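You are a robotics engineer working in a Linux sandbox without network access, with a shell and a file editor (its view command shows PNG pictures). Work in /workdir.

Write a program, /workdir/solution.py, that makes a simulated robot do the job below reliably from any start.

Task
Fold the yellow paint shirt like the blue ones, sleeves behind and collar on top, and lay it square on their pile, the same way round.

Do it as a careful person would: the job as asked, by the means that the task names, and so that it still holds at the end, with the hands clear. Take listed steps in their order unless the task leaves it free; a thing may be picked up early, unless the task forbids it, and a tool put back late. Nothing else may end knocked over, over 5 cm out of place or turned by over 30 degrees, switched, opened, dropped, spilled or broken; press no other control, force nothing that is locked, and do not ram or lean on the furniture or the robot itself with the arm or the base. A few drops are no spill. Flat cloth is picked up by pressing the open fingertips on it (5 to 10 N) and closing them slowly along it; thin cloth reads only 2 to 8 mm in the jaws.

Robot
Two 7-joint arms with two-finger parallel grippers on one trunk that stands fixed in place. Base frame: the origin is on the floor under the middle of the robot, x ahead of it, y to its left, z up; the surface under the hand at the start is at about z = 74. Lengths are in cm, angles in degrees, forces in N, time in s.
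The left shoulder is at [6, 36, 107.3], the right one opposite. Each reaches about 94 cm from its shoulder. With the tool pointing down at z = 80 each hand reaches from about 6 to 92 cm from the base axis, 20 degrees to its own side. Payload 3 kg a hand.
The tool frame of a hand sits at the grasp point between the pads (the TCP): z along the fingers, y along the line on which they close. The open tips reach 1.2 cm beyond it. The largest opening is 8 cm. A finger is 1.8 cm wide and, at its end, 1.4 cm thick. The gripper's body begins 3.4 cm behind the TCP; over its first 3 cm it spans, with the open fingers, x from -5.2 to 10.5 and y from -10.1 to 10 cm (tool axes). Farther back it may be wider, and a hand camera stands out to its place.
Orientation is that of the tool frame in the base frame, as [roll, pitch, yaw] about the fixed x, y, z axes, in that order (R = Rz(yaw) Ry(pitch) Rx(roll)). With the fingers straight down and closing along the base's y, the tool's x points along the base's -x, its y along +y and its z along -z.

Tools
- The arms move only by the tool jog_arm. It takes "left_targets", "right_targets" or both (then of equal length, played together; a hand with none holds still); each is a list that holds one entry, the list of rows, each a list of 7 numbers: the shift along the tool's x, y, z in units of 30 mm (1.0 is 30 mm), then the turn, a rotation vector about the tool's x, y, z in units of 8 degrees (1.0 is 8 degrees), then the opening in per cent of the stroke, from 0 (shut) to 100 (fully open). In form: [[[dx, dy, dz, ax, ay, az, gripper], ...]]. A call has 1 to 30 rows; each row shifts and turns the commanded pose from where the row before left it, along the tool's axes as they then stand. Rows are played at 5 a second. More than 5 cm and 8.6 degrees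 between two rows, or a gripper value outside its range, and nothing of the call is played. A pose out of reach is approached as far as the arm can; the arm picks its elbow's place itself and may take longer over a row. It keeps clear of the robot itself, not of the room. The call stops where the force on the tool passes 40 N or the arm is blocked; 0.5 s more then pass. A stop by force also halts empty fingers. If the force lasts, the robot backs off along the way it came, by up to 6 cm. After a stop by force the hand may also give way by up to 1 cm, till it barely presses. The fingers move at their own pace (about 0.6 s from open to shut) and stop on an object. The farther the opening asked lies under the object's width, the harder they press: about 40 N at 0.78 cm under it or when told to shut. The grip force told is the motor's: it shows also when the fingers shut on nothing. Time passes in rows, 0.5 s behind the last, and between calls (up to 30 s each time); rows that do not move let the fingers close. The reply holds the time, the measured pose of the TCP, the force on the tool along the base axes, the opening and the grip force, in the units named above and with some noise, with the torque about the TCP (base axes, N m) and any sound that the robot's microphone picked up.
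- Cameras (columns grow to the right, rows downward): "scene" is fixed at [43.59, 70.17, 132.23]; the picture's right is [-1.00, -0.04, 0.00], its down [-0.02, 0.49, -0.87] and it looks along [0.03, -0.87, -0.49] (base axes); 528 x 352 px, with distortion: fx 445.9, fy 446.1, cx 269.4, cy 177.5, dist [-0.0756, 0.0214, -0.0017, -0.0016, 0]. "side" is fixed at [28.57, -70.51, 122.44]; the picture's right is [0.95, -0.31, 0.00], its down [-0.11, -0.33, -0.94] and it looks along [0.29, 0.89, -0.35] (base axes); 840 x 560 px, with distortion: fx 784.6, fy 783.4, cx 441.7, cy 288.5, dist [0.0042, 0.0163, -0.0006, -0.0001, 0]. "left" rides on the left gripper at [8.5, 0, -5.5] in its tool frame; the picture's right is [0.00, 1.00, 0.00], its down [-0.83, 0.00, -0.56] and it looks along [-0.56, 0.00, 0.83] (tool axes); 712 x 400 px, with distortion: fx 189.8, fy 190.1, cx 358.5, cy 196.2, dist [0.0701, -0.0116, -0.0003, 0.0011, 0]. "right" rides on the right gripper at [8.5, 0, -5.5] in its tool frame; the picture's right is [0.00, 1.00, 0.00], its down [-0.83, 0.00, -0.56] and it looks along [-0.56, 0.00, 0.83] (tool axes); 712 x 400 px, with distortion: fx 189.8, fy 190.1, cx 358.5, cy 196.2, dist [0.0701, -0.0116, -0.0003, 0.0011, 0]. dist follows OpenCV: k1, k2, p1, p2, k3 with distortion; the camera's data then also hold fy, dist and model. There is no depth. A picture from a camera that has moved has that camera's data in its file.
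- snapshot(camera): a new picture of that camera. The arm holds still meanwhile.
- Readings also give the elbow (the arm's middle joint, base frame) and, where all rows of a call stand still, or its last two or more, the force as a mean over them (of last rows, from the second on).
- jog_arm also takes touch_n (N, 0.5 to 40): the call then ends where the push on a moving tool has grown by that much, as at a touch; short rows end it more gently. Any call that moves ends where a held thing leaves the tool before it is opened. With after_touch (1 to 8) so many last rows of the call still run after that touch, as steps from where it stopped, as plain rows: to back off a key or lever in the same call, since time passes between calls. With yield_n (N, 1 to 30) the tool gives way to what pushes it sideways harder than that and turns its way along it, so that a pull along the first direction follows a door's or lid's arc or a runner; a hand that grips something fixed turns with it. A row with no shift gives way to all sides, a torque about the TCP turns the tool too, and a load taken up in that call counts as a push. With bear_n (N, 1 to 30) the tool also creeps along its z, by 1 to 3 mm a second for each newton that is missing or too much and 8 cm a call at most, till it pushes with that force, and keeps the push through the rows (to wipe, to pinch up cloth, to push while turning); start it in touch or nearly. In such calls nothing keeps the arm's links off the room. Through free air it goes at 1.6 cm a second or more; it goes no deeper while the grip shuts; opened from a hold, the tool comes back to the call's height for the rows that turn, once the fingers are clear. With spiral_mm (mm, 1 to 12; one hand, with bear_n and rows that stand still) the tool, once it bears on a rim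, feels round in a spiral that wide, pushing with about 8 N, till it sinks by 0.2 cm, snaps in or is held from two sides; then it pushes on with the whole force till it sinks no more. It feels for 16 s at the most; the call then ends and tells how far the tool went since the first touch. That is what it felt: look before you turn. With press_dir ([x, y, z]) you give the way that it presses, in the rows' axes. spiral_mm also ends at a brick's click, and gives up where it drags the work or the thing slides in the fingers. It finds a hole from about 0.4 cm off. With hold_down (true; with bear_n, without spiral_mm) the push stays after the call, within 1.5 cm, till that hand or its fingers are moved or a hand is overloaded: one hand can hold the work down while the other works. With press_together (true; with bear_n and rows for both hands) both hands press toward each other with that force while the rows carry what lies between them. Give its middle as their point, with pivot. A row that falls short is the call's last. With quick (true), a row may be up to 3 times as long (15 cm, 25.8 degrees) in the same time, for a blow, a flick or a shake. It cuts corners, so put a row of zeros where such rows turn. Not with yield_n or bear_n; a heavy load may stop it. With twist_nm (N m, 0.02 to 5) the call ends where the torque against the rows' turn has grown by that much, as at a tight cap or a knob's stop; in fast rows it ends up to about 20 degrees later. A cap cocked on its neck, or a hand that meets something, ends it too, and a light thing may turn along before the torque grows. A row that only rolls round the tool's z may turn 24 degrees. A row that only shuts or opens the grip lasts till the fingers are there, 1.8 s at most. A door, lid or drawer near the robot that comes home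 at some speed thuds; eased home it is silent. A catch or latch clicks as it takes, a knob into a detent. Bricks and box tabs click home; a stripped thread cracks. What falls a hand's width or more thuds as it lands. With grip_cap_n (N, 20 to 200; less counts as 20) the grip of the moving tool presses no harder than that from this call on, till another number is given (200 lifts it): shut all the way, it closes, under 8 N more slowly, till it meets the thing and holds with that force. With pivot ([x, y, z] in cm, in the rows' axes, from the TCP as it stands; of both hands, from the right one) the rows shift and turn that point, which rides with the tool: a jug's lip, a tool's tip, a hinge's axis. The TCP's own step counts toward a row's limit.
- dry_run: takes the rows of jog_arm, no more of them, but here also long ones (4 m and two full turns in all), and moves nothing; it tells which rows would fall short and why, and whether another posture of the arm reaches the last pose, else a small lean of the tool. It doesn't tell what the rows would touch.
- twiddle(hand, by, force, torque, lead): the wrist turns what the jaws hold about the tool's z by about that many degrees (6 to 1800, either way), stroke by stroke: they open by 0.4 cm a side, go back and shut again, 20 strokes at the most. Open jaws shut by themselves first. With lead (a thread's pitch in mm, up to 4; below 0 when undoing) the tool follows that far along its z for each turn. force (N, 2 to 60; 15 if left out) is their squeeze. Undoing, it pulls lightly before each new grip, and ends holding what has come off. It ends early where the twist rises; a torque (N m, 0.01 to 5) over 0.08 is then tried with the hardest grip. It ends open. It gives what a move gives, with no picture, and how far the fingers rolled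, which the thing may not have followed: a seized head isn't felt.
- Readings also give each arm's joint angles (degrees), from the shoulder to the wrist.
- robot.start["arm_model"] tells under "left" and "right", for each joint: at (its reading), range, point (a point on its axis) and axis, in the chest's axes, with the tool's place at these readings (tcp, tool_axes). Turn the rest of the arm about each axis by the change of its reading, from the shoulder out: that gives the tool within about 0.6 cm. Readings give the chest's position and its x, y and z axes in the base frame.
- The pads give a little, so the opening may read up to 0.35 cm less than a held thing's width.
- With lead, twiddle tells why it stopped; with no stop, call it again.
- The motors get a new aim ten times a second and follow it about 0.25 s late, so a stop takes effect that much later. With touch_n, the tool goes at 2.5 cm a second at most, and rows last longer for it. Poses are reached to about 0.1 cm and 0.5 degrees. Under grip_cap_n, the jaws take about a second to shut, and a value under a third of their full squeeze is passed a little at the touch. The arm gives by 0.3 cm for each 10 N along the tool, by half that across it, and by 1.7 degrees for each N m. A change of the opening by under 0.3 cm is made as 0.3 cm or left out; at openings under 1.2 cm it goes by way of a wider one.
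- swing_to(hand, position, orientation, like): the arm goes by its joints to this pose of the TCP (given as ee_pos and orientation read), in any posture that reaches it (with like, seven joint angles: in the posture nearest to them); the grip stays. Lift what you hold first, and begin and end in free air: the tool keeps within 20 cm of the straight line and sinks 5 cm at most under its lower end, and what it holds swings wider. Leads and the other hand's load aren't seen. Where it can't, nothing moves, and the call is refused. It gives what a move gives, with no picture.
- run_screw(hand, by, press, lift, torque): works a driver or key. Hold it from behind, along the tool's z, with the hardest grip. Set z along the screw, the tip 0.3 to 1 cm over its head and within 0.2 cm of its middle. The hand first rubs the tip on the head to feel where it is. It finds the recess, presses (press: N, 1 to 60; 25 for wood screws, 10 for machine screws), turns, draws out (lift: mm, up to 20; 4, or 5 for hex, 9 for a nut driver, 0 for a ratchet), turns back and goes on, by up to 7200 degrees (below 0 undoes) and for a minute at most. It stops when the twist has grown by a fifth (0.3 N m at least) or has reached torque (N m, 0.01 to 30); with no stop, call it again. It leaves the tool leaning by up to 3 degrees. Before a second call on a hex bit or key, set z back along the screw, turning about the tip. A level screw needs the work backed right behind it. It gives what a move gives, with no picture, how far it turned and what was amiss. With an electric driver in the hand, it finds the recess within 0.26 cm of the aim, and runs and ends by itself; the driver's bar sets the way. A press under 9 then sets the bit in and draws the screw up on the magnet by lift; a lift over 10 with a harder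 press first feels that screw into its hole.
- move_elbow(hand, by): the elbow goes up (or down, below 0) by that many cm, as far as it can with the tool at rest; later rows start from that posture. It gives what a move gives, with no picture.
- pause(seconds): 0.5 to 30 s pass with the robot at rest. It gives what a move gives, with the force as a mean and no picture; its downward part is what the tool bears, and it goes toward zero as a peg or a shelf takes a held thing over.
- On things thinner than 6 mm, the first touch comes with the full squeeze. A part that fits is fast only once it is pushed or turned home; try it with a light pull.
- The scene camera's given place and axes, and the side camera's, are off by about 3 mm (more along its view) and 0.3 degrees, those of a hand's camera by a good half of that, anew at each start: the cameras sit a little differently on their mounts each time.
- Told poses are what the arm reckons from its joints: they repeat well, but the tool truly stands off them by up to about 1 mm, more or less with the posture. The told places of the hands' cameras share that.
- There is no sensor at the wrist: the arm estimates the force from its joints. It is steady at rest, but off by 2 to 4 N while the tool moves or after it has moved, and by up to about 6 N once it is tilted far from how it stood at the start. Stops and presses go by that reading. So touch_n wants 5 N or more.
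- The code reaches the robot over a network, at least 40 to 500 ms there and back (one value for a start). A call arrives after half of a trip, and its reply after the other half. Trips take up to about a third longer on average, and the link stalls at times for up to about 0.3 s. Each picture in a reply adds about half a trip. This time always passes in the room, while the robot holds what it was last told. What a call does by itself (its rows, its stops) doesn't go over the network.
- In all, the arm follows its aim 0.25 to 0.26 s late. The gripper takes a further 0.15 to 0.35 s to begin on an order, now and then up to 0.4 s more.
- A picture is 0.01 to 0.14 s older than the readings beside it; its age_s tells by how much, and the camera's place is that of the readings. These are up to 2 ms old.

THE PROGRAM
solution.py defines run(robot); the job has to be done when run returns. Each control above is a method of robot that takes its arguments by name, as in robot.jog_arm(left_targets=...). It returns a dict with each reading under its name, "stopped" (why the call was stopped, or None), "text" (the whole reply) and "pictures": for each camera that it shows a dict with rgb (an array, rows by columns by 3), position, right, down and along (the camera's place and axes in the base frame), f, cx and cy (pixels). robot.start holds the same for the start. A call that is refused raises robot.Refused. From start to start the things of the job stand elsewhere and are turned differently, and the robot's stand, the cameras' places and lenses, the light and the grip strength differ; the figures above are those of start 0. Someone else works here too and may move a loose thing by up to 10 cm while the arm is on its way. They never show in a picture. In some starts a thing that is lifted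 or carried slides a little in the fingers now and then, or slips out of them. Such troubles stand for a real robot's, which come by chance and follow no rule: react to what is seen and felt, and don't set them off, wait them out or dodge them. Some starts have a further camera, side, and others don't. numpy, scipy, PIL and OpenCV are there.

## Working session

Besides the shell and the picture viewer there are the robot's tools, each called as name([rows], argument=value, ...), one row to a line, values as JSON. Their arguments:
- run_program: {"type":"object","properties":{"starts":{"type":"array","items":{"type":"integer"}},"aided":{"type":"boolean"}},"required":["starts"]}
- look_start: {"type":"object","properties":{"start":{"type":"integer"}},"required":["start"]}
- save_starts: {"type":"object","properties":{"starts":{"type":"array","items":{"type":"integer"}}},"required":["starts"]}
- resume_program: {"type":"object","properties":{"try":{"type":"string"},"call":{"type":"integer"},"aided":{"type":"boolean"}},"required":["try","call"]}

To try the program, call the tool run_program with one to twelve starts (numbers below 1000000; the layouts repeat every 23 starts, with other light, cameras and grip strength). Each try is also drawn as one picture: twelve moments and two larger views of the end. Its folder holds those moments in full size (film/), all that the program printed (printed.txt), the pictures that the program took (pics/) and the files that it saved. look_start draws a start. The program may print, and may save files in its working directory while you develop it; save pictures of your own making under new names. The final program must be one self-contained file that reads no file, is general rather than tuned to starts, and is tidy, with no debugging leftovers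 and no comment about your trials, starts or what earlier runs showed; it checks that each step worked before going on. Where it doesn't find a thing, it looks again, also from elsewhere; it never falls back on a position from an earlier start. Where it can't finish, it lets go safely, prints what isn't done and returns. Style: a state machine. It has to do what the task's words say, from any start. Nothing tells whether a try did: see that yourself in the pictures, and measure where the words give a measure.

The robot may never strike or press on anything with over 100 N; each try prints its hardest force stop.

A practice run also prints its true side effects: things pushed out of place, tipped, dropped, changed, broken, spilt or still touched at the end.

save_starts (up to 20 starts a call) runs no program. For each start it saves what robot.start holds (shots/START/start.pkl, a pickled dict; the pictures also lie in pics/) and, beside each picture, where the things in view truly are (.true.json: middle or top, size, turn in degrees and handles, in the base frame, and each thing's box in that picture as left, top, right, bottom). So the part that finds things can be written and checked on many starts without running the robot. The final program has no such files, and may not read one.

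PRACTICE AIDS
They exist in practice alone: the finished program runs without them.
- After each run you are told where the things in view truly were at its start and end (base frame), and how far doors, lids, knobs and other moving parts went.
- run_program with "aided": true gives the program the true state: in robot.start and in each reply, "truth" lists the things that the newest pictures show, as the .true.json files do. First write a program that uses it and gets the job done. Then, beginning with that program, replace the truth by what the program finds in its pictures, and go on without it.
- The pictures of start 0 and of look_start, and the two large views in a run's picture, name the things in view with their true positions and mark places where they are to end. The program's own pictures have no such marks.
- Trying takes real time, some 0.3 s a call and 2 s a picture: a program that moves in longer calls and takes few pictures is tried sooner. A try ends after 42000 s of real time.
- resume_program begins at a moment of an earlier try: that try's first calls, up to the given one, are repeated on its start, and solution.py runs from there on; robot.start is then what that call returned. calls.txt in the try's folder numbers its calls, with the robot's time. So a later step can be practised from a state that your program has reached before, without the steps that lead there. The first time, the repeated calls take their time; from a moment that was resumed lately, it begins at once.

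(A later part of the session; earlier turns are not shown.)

resume_program(try="007_start0", call=33, aided=true)

```text
start 0: the program ran to its end; ended at 94 s after 23 calls; force stops 0; side effects: none; picture: runs/008_start0/film.png
truly, at the start (base frame, cm): yellow paint shirt middle [57.9, 4.1, 74.2], its own corners (two of the hem, then the upper outer ends) [[35.9, 22.3, 74.2], [33.7, -11.0, 74.2], [67.6, -21.9, 74.3], [71.1, 28.5, 74.3]], the middle of its top edge [78.1, 2.7, 74.2], 100% lying open; folded blue paint shirt middle [45.4, -40.8, 77.1], turned -59.0 degrees; folded blue paint shirt middle [45.9, -40.3, 75.0], turned -61.0 degrees
truly, at the end (base frame, cm): yellow paint shirt middle [47.2, -40.2, 80.1], its own corners (two of the hem, then the upper outer ends) [[52.4, -30.6, 77.5], [55.2, -41.0, 78.3], [51.6, -40.3, 80.1], [53.9, -37.2, 78.9]], the middle of its top edge [53.9, -34.5, 81.5], 25% lying open; folded blue paint shirt middle [45.1, -40.9, 77.1], turned -58.0 degrees; folded blue paint shirt middle [45.8, -40.4, 75.0], turned -61.0 degrees
.3, -7.9, 96.8], [55.7, 5.1, 91.3], [50.0, 7.9, 96.1]] top_z=102.7 own_corners=[[47.6, 5.1, 78.1], [45.2, -5.7, 78.7], [49.3, -2.1, 85.5], [51.1, -1.4, 82.3]] neck=[54.6, -0.5, 81.6]
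carry 82.1  | l [25.0, 45.0, 100.0] y135.2 Fz-0.5 g4.58 | r [59.0, -32.5, 102.0] y-59.4 Fz0.3 g0.38
lay 85.3  | l [25.0, 45.0, 100.0] y135.2 Fz-0.8 g4.58 | r [43.7, -42.0, 87.0] y-58.7 Fz-1.5 g0.38
  T centre=[51.2, -38.2, 80.8] corners=[[40.0, -35.8, 82.3], [50.0, -50.0, 81.7], [61.0, -36.6, 77.2], [55.6, -26.1, 78.2]] top_z=87.9 own_corners=[[53.0, -31.1, 77.3], [55.6, -39.9, 78.3], [55.1, -38.7, 79.9], [57.3, -35.8, 77.1]] neck=[58.9, -32.7, 78.7]
lay 90.4  | l [25.1, 45.0, 100.0] y135.2 Fz0.5 g4.58 | r [37.3, -45.6, 80.2] y-59.0 Fz-2.7 g0.35
  T centre=[47.2, -40.3, 80.2] corners=[[35.8, -37.1, 79.1], [45.5, -51.8, 80.2], [57.1, -44.7, 79.2], [51.5, -29.3, 82.2]] top_z=83.7 own_corners=[[52.5, -30.4, 78.0], [55.3, -41.0, 78.3], [51.6, -40.5, 80.2], [53.9, -37.3, 79.2]] neck=[53.7, -34.6, 81.8]
grip 92.1  | l [25.0, 45.0, 100.0] y135.2 Fz0.4 g4.58 | r [37.3, -45.6, 80.3] y-59.0 Fz0.8 g2.73
view 93.6 stopped in row 5 (right hand): the arm was blocked (arm near the robot's body); the commanded pose is now the measured one | l [25.1, 45.1, 100.0] y135.2 Fz-0.9 g4.58 | r [34.6, -47.4, 85.2] y-65.6 Fz-1.4 g3.57
t: 93.6
left_ee_pos: [25.07, 45.06, 100.02]
left_orientation: [-179.9, -0.2, 135.2]
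left_ft_force: [0.3, 0.3, -0.9]
left_wrist_torque: [-0.07, -0.1, 0.01]
left_finger_gap: 4.58
left_gripper_force: 0.0
left_joint angles: [28.5, -98.2, -51.7, 173.7, -52.6, 102.3, -21.4]
left_elbow: [-19.0, 57.0, 107.9]
right_ee_pos: [34.61, -47.39, 85.24]
right_orientation: [-144.5, 2.5, -65.6]
right_ft_force: [-1.7, -0.3, -1.4]
right_wrist_torque: [0.06, -0.09, 0.2]
right_finger_gap: 3.57
right_gripper_force: 0.2
right_joint angles: [56.8, -31.9, -123.4, 162.2, -114.2, -10.0, -69.2]
right_elbow: [0.48, -56.99, 131.71]
right joints allow a turn about the tool's z of: [20.0, -200.0]
chest position: [0.04, 0.05, 107.28]
chest axes: [[1.0, 0.0001, -0.0003], [-0.0001, 1.0, -0.0005], [0.0003, 0.0005, 1.0]]
stops so far: 1
stopped in row 5 (right hand): the arm was blocked (arm near the robot's body); the commanded pose is now the measured one
  T centre=[47.2, -40.2, 80.1] corners=[[35.7, -37.0, 79.1], [45.5, -51.9, 80.1], [57.0, -44.7, 79.1], [51.1, -28.3, 80.9]] top_z=83.3 own_corners=[[52.4, -30.6, 77.5], [55.2, -41.0, 78.3], [51.6, -40.3, 80.1], [53.9, -37.2, 78.9]] neck=[53.9, -34.5, 81.4]
```

```bash
cd /workdir; ls; ls dev runs; cat dev/lib.py; cat dev/e5.py; cat dev/e6.py
```

```text
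dev
pics
runs
shots
solution.py
start0
dev:
crop.py
crops.py
e1.py
e2.py
e3.py
e4.py
e5.py
e6.py
layouts.py
lib.py
m1.png
m2.png
mont.py
summ.py
t1.py
t2.py
t3.py
vis.py

runs:
003_start0
004_start0
005_start0
006_start0
007_start0
008_start0
import numpy as np, cv2, time
from scipy.spatial.transform import Rotation as Rot, Slerp
HANDS=('left','right')
DOWN=np.diag([-1.,1.,-1.])
def rz(a): return Rot.from_euler('z',a,degrees=True).as_matrix()
def about(axis,a): return Rot.from_rotvec(np.radians(a)*np.asarray(axis,float)/np.linalg.norm(axis)).as_matrix()
def down(yaw): return rz(yaw)@DOWN
def unit(a): return np.array([np.cos(np.radians(a)),np.sin(np.radians(a)),0.])
Z=np.array([0,0,1.])
class Arms:
    def __init__(s,robot):
        s.robot=robot; s.last=robot.start; s.n=0
        s.open={h:(100. if robot.start[h+'_finger_gap']>7 else (0. if robot.start[h+'_finger_gap']<1.2 else robot.start[h+'_finger_gap']/.08)) for h in HANDS}
    def pos(s,h): return np.array(s.last[h+'_ee_pos'],float)
    def rot(s,h): return Rot.from_euler('xyz',s.last[h+'_orientation'],degrees=True).as_matrix()
    def log(s,tag=''):
        r=s.last
        print(tag,r['t'],r['stopped'] or '',*[f"| {h[0]} {np.round(r[h+'_ee_pos'],1).tolist()} y{r[h+'_orientation'][2]} Fz{r[h+'_ft_force'][2]} g{r[h+'_finger_gap']}" for h in HANDS],flush=True)
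        if r['stopped']: print(r['text'])
    def play(s,tracks,tag='',**kw):
        """tracks: hand -> list of (pos,R,opening), one per row"""
        n=len(next(iter(tracks.values())))
        k=-(-n//30); size=-(-n//k)
        for a in range(0,n,size):
            args={}
            for h,tr in tracks.items():
                p,R=s.pos(h),s.rot(h); rows=[]
                for q,Q,g in tr[a:a+size]:
                    d=R.T@(q-p); w=Rot.from_matrix(R.T@Q).as_rotvec(degrees=True)
                    d*=min(1,4.9/max(np.linalg.norm(d),1e-9)); w*=min(1,8.5/max(np.linalg.norm(w),1e-9))
                    rows.append([*map(float,d/3),*map(float,w/8),float(g)])
                    p,R=p+R@d,R@Rot.from_rotvec(w,degrees=True).as_matrix(); s.open[h]=g
                args[h+'_targets']=[rows]
            s.last=s.robot.jog_arm(**args,**kw); s.log(tag)
            if s.last['stopped']: return False
            if 'touch_n' not in kw and 'bear_n' not in kw and any(np.linalg.norm(s.pos(h)-tr[min(a+size,n)-1][0])>1 for h,tr in tracks.items()):
                print('SHORT',[l for l in s.last['text'].split('\n') if not l.startswith(('left_','right_','chest'))]); return False
        return True
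    def path(s,ways,step=4.,turn=7.5,tag='',**kw):
        """ways: list of dict hand->(pos,R,opening or None)"""
        hs=list(ways[0]); cur={h:(s.pos(h),s.rot(h),s.open[h]) for h in hs}; tr={h:[] for h in hs}
        for w in ways:
            n=1
            for h in hs:
                n=max(n,np.linalg.norm(w[h][0]-cur[h][0])/step,np.degrees(Rot.from_matrix(cur[h][1].T@w[h][1]).magnitude())/turn)
            n=int(np.ceil(n-1e-6))
            for h in hs:
                p,R,g=cur[h]; q,Q=np.asarray(w[h][0],float),w[h][1]; G=g if len(w[h])<3 else w[h][2]
                rv=Rot.from_matrix(R.T@Q).as_rotvec()
                for i in range(1,n+1):
                    tr[h].append((p+(q-p)*i/n,R@Rot.from_rotvec(rv*i/n).as_matrix(),g+(G-g)*i/n))
                cur[h]=(q,Q,G)
        return s.play(tr,tag,**kw)
    def grip(s,hs,to,n,tag='grip',hold=0,**kw):
        args={h+'_targets':[[[0,0,0,0,0,0,float(s.open[h]+(to-s.open[h])*min(1,(i+1)/n))] for i in range(n+hold)]] for h in hs}
        for h in hs: s.open[h]=to
        s.last=s.robot.jog_arm(**args,**kw); s.log(tag)
    def snap(s,*cams):
        out={}
        for c in cams:
            r=s.robot.snapshot(camera=c); out[c]=r['pictures'][c]
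            if 'truth' in r:
                y=[t for t in r['truth'] if 'yellow' in t['name']]
                if y:
                    s.truth=y[0]
                    if c==cams[0]: print('  T',*[f"{k}={v}" for k,v in y[0].items() if k not in('name','lies_open')])
                b=[t for t in r['truth'] if 'blue' in t['name']]
                if b: s.pile=max(b,key=lambda t:t['centre'][2])
        return out

def bar(c,a,half=18.75): return {'left':(np.array(c)+half*unit(a),down(a-180)),'right':(np.array(c)-half*unit(a),down(a))}
def pair(c,a,z,w=7.5):
    c=np.array([c[0],c[1],z]); return {'left':(c+w*unit(a+90),down(a-90)),'right':(c-w*unit(a+90),down(a+90))}
def wg(way,g): return {h:(*v[:2],g) for h,v in way.items()}
def run(robot):
    A=Arms(robot)
    y=[t for t in robot.start['truth'] if 'yellow' in t['name']][0]
    pile=max([t for t in robot.start['truth'] if 'blue' in t['name']],key=lambda t:t['centre'][2])
    oc=np.array(y['own_corners']); hem=(oc[0]+oc[1])/2; d=np.array(y['neck'])-hem; hem[2]=0
    th=np.degrees(np.arctan2(d[1],d[0]))
    c=hem+20.75*unit(th)+9.8*unit(th+90)
    A.path([{'left':([58,25,98],down(-90),50),'right':([42,-10,98],down(th),50)},bar(c+83*Z,th),bar(c+76.1*Z,th)],step=4.8,turn=8.4,tag='above')
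    A.grip(HANDS,50,4,tag='bear',bear_n=7)
    A.grip(HANDS,0,3,hold=0,tag='close',bear_n=7)
    a=3; o=np.array([49.5,27,0.]); d=unit(a-90)
    def at(s,z): return bar(o+s*d+z*Z,a)
    A.path([bar(c+80*Z,th),bar(c+4*unit(th-90)+100*Z,th),at(3,111),at(0,111)],step=3,tag='hang')
    A.path([at(2,109.5),at(8,106),at(32,82),at(38,77.5)],step=2.2,tag='lay')
    A.snap('right','left')
    A.path([at(35,79.5),at(5,79.5)],step=2.2,tag='roll')
    A.snap('right','left')
    A.path([at(2.5,79.5)],step=1.5,tag='roll')
    A.snap('right','left')
    A.path([at(1,76.6)],step=1.5,tag='roll')
    A.grip(HANDS,30,1,hold=1)
    A.path([at(0,82),{'left':([52,34,108],down(-90),65),'right':([42,5,110],down(0),65)}],tag='view')
    A.snap('right','left')
    oc=np.array(A.truth['own_corners']); c=np.array(A.truth['corners']); ctr=c.mean(0); u=unit(a)
    m=ctr+u*((oc[:2].mean(0)-ctr)@u+21.7); m[2]=0
    A.path([pair(m,a,95,12),pair(m,a,82),pair(m,a,76.5)],step=4.8,turn=8.4,tag='above')
    A.grip(HANDS,65,4,tag='bear',bear_n=8)
    A.grip(HANDS,0,4,hold=0,tag='close',bear_n=8)
    A.path([pair(m,a,86)],step=2,tag='lift')
    A.snap('right','left')
    if min(A.last[h+'_finger_gap'] for h in HANDS)<.42: return
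    if not A.path([pair(m,a,100),pair([64,0],0,100)],step=2.5,turn=6,tag='hang'): return
    A.snap('scene','right','left')
    A.path([pair([62,0],0,98),pair([57,0],0,94.5),pair([44,0],0,81),pair([39,0],0,77.3)],step=2,tag='lay')
    A.snap('right','left')
    A.grip(HANDS,35,1,hold=1)
    A.path([pair([38,0],0,84),{'left':([40,30,100],down(-45),56),'right':([46,-14,100],down(90),56)}],tag='view')
    A.snap('right','left','side','scene')
    c=np.array(A.truth['corners']); near=c[np.argsort(c[:,0])[:2]].mean(0); near[2]=0
    g=near+2.2*unit(0)
    A.path([{'right':(g+83*Z,down(90))},{'right':(g+77.5*Z,down(90))}],tag='above')
    A.grip(['right'],56,6,tag='bear',bear_n=8)
    A.snap('right')
    A.grip(['right'],0,4,hold=0,tag='close',bear_n=8)
    A.snap('right')
    A.path([{'right':(g+80*Z,down(90))},{'right':(g+8*unit(0)+92*Z,down(90))}],step=2,tag='lift')
    A.snap('left','side')
    A.path([{'right':(g+14*unit(0)+104*Z,down(90))}],step=2,tag='lift')
    A.snap('left','side','scene')
    pc=np.array([*pile['centre'][:2],0]); pa=pile['yaw']+90; u=unit(pa)
    def on(s,z): return {'right':(pc+s*u+z*Z,down(90+pa))}
    A.path([on(13,104)],step=2.5,tag='carry')
    A.path([on(12,101),on(7,97),on(-5,85),on(-9.8,81.3)],step=2,tag='lay')
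    A.snap('right','scene')
    A.grip(['right'],40,1,hold=1)
    A.path([on(-10.5,88),{'right':(pc-8*u+100*Z,down(pa),100)}],tag='view')
    A.snap('right','scene')
def run(robot):
    A=Arms(robot)
    g=np.array([38.2,-0.2,0])
    A.path([{'left':([30,38,100],down(-45)),'right':(g+83*Z,down(90),70)},{'left':([25,45,100],down(-45)),'right':(g+76.2*Z,down(90),70)}],tag='above')
    A.snap('right')
    A.grip(['right'],0,2,hold=0,tag='close')
    A.snap('right')
    A.path([{'right':(g+80*Z,down(90))},{'right':(g+8*unit(0)+92*Z,down(90))},{'right':(g+14*unit(0)+102*Z,down(90))}],step=2.5,tag='lift')
    A.snap('side','scene','right')
    def R(a,t): return about(unit(a+90),t)@down(90+a)   # t>0: fingers point towards -u
    A.path([{'right':(g+14*unit(0)+102*Z,R(0,35))}],tag='tilt')
    A.snap('side','scene','right')
    pc=np.array([45.4,-40.8,0]); pa=31; u=unit(pa)
    def on(s,z,t): return {'right':(pc+s*u+z*Z,R(pa,t))}
    A.path([on(16,102,35)],step=3,tag='carry')
    A.path([on(14,100,30),on(9,97,20),on(-2,87,0)],step=2,tag='lay')
    A.snap('right','scene')
    A.path([on(-7,82,-25),on(-9.6,80.3,-38)],step=1.5,tag='lay')
    A.snap('right','scene')
    A.grip(['right'],35,1,hold=1)
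    A.path([on(-13,84,-38),{'right':(pc-8*u+100*Z,down(pa),100)}],tag='view')
    A.snap('right','scene')
```

```bash
cd /workdir; cat dev/vis.py dev/mont.py dev/crops.py dev/layouts.py; ls runs/008_start0 runs/008_start0/pics; cat runs/008_start0/printed.txt | cut -c1-250
```

```text
import json,pickle,numpy as np,cv2
def project(p,P):
    d=np.asarray(P,float)-np.asarray(p['position'])
    z=d@np.asarray(p['along']); zz=np.maximum(z,1e-3)
    x=d@np.asarray(p['right'])/zz; y=d@np.asarray(p['down'])/zz
    k1,k2,p1,p2,k3=p.get('dist',[0]*5)
    r2=x*x+y*y; g=1+k1*r2+k2*r2**2+k3*r2**3
    u=p['f']*(x*g+2*p1*x*y+p2*(r2+2*x*x))+p['cx']
    v=p.get('fy',p['f'])*(y*g+p1*(r2+2*y*y)+2*p2*x*y)+p['cy']
    ok=(z>1)&(r2<4.5)
    return np.where(ok,u,-99),np.where(ok,v,-99)
def top(p,z=74.2,xr=(15,100),yr=(-70,70),s=8):
    # picture: up = +x, left = +y
    xs=xr[1]-np.arange(int((xr[1]-xr[0])*s))/s; ys=yr[1]-np.arange(int((yr[1]-yr[0])*s))/s
    X,Y=np.meshgrid(xs,ys,indexing='ij')
    u,v=project(p,np.dstack([X,Y,np.full_like(X,z)]))
    return cv2.remap(p['rgb'],u.astype('f4'),v.astype('f4'),cv2.INTER_CUBIC)
def load(png):
    p=json.load(open(png[:-4]+'.json')); p['rgb']=cv2.imread(png)[:,:,::-1].copy(); return p
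def grid(im,xr=(15,100),yr=(-70,70),s=8,step=10):
    im=im.copy()
    for x in range(int(np.ceil(xr[0]/step))*step,int(xr[1])+1,step):
        r=int((xr[1]-x)*s); cv2.line(im,(0,r),(12,r),(255,255,255),1); cv2.putText(im,str(x),(12,r+4),0,.4,(255,255,255))
        for y in range(int(np.ceil(yr[0]/step))*step,int(yr[1])+1,step):
            c=int((yr[1]-y)*s); cv2.drawMarker(im,(c,r),(255,255,255),cv2.MARKER_CROSS,5)
    for y in range(int(np.ceil(yr[0]/step))*step,int(yr[1])+1,step):
        c=int((yr[1]-y)*s); cv2.putText(im,str(y),(c-8,12),0,.4,(255,255,255))
    return im
def save(n,im): cv2.imwrite(n,im[:,:,::-1])
import sys,cv2,glob,numpy as np,os
# usage: mont.py run cols width names...
run=sys.argv[1]; cols=int(sys.argv[2]); W=int(sys.argv[3])
d=glob.glob(f'runs/{run}*')[0]
fs=[]
for n in sys.argv[4:]:
    fs+=sorted(glob.glob(f'{d}/pics/{n}*.png')) or sorted(glob.glob(f'{d}/{n}*.png')) or sorted(glob.glob(f'{d}/{n}*.jpg'))
H=int(W*2/3); ims=[]
for f in fs:
    im=cv2.imread(f); s=min(W/im.shape[1],H/im.shape[0]); im=cv2.resize(im,None,fx=s,fy=s,interpolation=cv2.INTER_AREA if s<1 else cv2.INTER_CUBIC)
    c=np.zeros((H,W,3),'u1'); c[:im.shape[0],:im.shape[1]]=im[:H,:W]; cv2.putText(c,os.path.basename(f),(4,14),0,.5,(255,255,255),1); ims.append(c)
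while len(ims)%cols: ims.append(ims[0]*0)
cv2.imwrite('dev/m1.png',np.vstack([np.hstack(ims[i:i+cols]) for i in range(0,len(ims),cols)]))
import sys,cv2,glob,numpy as np
# usage: crops.py run cols size name:cx:cy:half ...
d=glob.glob(f'runs/{sys.argv[1]}*')[0]; cols=int(sys.argv[2]); S=int(sys.argv[3]); ims=[]
for a in sys.argv[4:]:
    n,cx,cy,h=a.split(':'); f=(glob.glob(f'{d}/pics/{n}*.png') or glob.glob(f'{d}/{n}*.png'))[0]; h=int(h)
    c=cv2.resize(cv2.getRectSubPix(cv2.imread(f),(2*h,int(1.5*h)),(float(cx),float(cy))),(S,int(S*.75)),interpolation=cv2.INTER_CUBIC); cv2.putText(c,n,(4,14),0,.5,(255,255,255),1); ims.append(c)
while len(ims)%cols: ims.append(ims[0]*0)
cv2.imwrite('dev/m1.png',np.vstack([np.hstack(ims[i:i+cols]) for i in range(0,len(ims),cols)]))
LAYOUTS=[[34.8, 5.7, -3.9, 45.4, -40.8, 31.0], [27.9, 14.7, 3.0, 47.5, -37.7, -27.0], [30.2, 3.4, 8.5, 53.1, -45.6, 28.0], [35.2, 7.1, -6.4, 55.5, -41.2, 15.0], [32.8, 10.6, -9.1, 53.1, -42.8, 27.0], [37.2, 1.2, 16.5, 48.1, -35.0, -27.0], [26.5, 1.3, -1.8, 43.7, -43.1, -4.0], [37.0, 1.9, 21.3, 49.5, -37.3, 25.0], [33.2, 9.4, -9.7, 52.9, -41.6, -3.0], [34.5, 20.2, -19.4, 47.5, -37.7, 0.0], [28.1, -7.2, -1.5, 43.3, -48.7, -5.0], [32.0, 11.5, -12.4, 50.0, -44.2, -10.0], [30.8, 5.8, -5.4, 45.1, -36.7, -10.0], [29.1, 2.8, 1.8, 51.4, -38.4, 1.0], [29.1, 3.0, -1.0, 54.1, -46.3, -17.0], [31.1, 0.3, 0.9, 60.7, -50.6, 5.0], [27.6, 1.0, 1.9, 53.8, -41.3, 26.0], [30.4, 14.8, 0.2, 53.7, -36.7, -23.0], [32.7, 4.7, -9.9, 47.0, -44.4, 13.0], [34.2, 10.0, 2.7, 52.8, -39.5, -18.0], [30.6, 11.6, -9.2, 42.6, -40.3, 15.0], [34.5, -7.4, 3.3, 42.6, -40.2, 3.0], [34.4, 3.0, 11.2, 51.5, -39.3, -20.0]]
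runs/008_start0:
calls.txt
film
film.png
pics
printed.txt
solution.py

runs/008_start0/pics:
046_right.json
046_right.png
048_right.json
048_right.png
051_side.json
051_side.png
052_scene.json
052_scene.png
053_right.json
053_right.png
055_side.json
055_side.png
056_scene.json
056_scene.png
057_right.json
057_right.png
061_right.json
061_right.png
062_scene.json
062_scene.png
064_right.json
064_right.png
065_scene.json
065_scene.png
068_right.json
068_right.png
069_scene.json
069_scene.png
above 71.0  | l [25.0, 45.0, 100.0] y135.3 Fz-0.3 g4.58 | r [38.2, -0.1, 76.2] y-89.9 Fz0.5 g5.57
  T centre=[46.3, -0.1, 75.2] corners=[[37.3, 8.9, 76.6], [38.2, -10.2, 74.6], [56.8, -10.2, 75.2], [56.2, 10.2, 75.3]] top_z=77.6 own_corners=[[56.1, 8.8, 74.4], [55.7, -6.4, 74.5], [49.5, -1.5, 74.7], [51.1, -2.3, 76.1]] neck=[57.6, -0.1, 74.2]
close 73.2  | l [25.0, 45.0, 100.0] y135.2 Fz-0.8 g4.58 | r [38.3, -0.2, 76.2] y-89.9 Fz-0.7 g0.38
  T centre=[46.0, -0.1, 75.2] corners=[[36.7, 8.7, 76.5], [37.9, -9.9, 75.0], [56.4, -9.9, 75.6], [55.9, 10.0, 75.9]] top_z=77.9 own_corners=[[55.9, 8.8, 74.5], [55.7, -6.3, 74.5], [49.3, -1.4, 74.9], [50.5, -2.4, 76.2]] neck=[57.0, -0.2, 74.2]
lift 76.6  | l [25.0, 45.0, 100.0] y135.2 Fz-0.6 g4.58 | r [52.1, -0.2, 102.0] y-90.4 Fz-1.8 g0.38
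  T centre=[52.2, -0.1, 89.6] corners=[[45.3, -2.1, 79.0], [50.9, -8.4, 97.2], [59.5, -1.1, 81.9], [50.9, 8.0, 96.5]] top_z=102.8 own_corners=[[49.2, 5.7, 77.6], [46.4, -2.8, 78.0], [51.0, -2.1, 85.3], [53.0, -1.8, 82.4]] neck=[56.5, -1.2, 81.6]
tilt 78.7  | l [25.0, 45.0, 100.0] y135.2 Fz-0.9 g4.58 | r [52.2, -0.2, 102.1] y-89.7 Fz-1.1 g0.38
  T centre=[51.3, -0.2, 89.7] corners=[[44.4, -6.3, 79.3], [54.3, -7.9, 96.8], [55.7, 5.1, 91.3], [50.0, 7.9, 96.1]] top_z=102.7 own_corners=[[47.6, 5.1, 78.1], [45.2, -5.7, 78.7], [49.3, -2.1, 85.5], [51.1, -1.4, 82.3]] neck=[54.6, -0.5, 81.6]
carry 82.1  | l [25.0, 45.0, 100.0] y135.2 Fz-0.5 g4.58 | r [59.0, -32.5, 102.0] y-59.4 Fz0.3 g0.38
lay 85.3  | l [25.0, 45.0, 100.0] y135.2 Fz-0.8 g4.58 | r [43.7, -42.0, 87.0] y-58.7 Fz-1.5 g0.38
  T centre=[51.2, -38.2, 80.8] corners=[[40.0, -35.8, 82.3], [50.0, -50.0, 81.7], [61.0, -36.6, 77.2], [55.6, -26.1, 78.2]] top_z=87.9 own_corners=[[53.0, -31.1, 77.3], [55.6, -39.9, 78.3], [55.1, -38.7, 79.9], [57.3, -35.8, 77.1]] neck=[58.9, -32.7,
lay 90.4  | l [25.1, 45.0, 100.0] y135.2 Fz0.5 g4.58 | r [37.3, -45.6, 80.2] y-59.0 Fz-2.7 g0.35
  T centre=[47.2, -40.3, 80.2] corners=[[35.8, -37.1, 79.1], [45.5, -51.8, 80.2], [57.1, -44.7, 79.2], [51.5, -29.3, 82.2]] top_z=83.7 own_corners=[[52.5, -30.4, 78.0], [55.3, -41.0, 78.3], [51.6, -40.5, 80.2], [53.9, -37.3, 79.2]] neck=[53.7, -34.6,
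grip 92.1  | l [25.0, 45.0, 100.0] y135.2 Fz0.4 g4.58 | r [37.3, -45.6, 80.3] y-59.0 Fz0.8 g2.73
view 93.6 stopped in row 5 (right hand): the arm was blocked (arm near the robot's body); the commanded pose is now the measured one | l [25.1, 45.1, 100.0] y135.2 Fz-0.9 g4.58 | r [34.6, -47.4, 85.2] y-65.6 Fz-1.4 g3.57
t: 93.6
left_ee_pos: [25.07, 45.06, 100.02]
left_orientation: [-179.9, -0.2, 135.2]
left_ft_force: [0.3, 0.3, -0.9]
left_wrist_torque: [-0.07, -0.1, 0.01]
left_finger_gap: 4.58
left_gripper_force: 0.0
left_joint angles: [28.5, -98.2, -51.7, 173.7, -52.6, 102.3, -21.4]
left_elbow: [-19.0, 57.0, 107.9]
right_ee_pos: [34.61, -47.39, 85.24]
right_orientation: [-144.5, 2.5, -65.6]
right_ft_force: [-1.7, -0.3, -1.4]
right_wrist_torque: [0.06, -0.09, 0.2]
right_finger_gap: 3.57
right_gripper_force: 0.2
right_joint angles: [56.8, -31.9, -123.4, 162.2, -114.2, -10.0, -69.2]
right_elbow: [0.48, -56.99, 131.71]
right joints allow a turn about the tool's z of: [20.0, -200.0]
chest position: [0.04, 0.05, 107.28]
chest axes: [[1.0, 0.0001, -0.0003], [-0.0001, 1.0, -0.0005], [0.0003, 0.0005, 1.0]]
stops so far: 1
stopped in row 5 (right hand): the arm was blocked (arm near the robot's body); the commanded pose is now the measured one
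  T centre=[47.2, -40.2, 80.1] corners=[[35.7, -37.0, 79.1], [45.5, -51.9, 80.1], [57.0, -44.7, 79.1], [51.1, -28.3, 80.9]] top_z=83.3 own_corners=[[52.4, -30.6, 77.5], [55.2, -41.0, 78.3], [51.6, -40.3, 80.1], [53.9, -37.2, 78.9]] neck=[53.9, -34.5,
```

```bash
cd /workdir; python3 dev/mont.py 008 3 620 046 048 051 052 055 056 061 064 065 068 069
```

```text
(no output)
```

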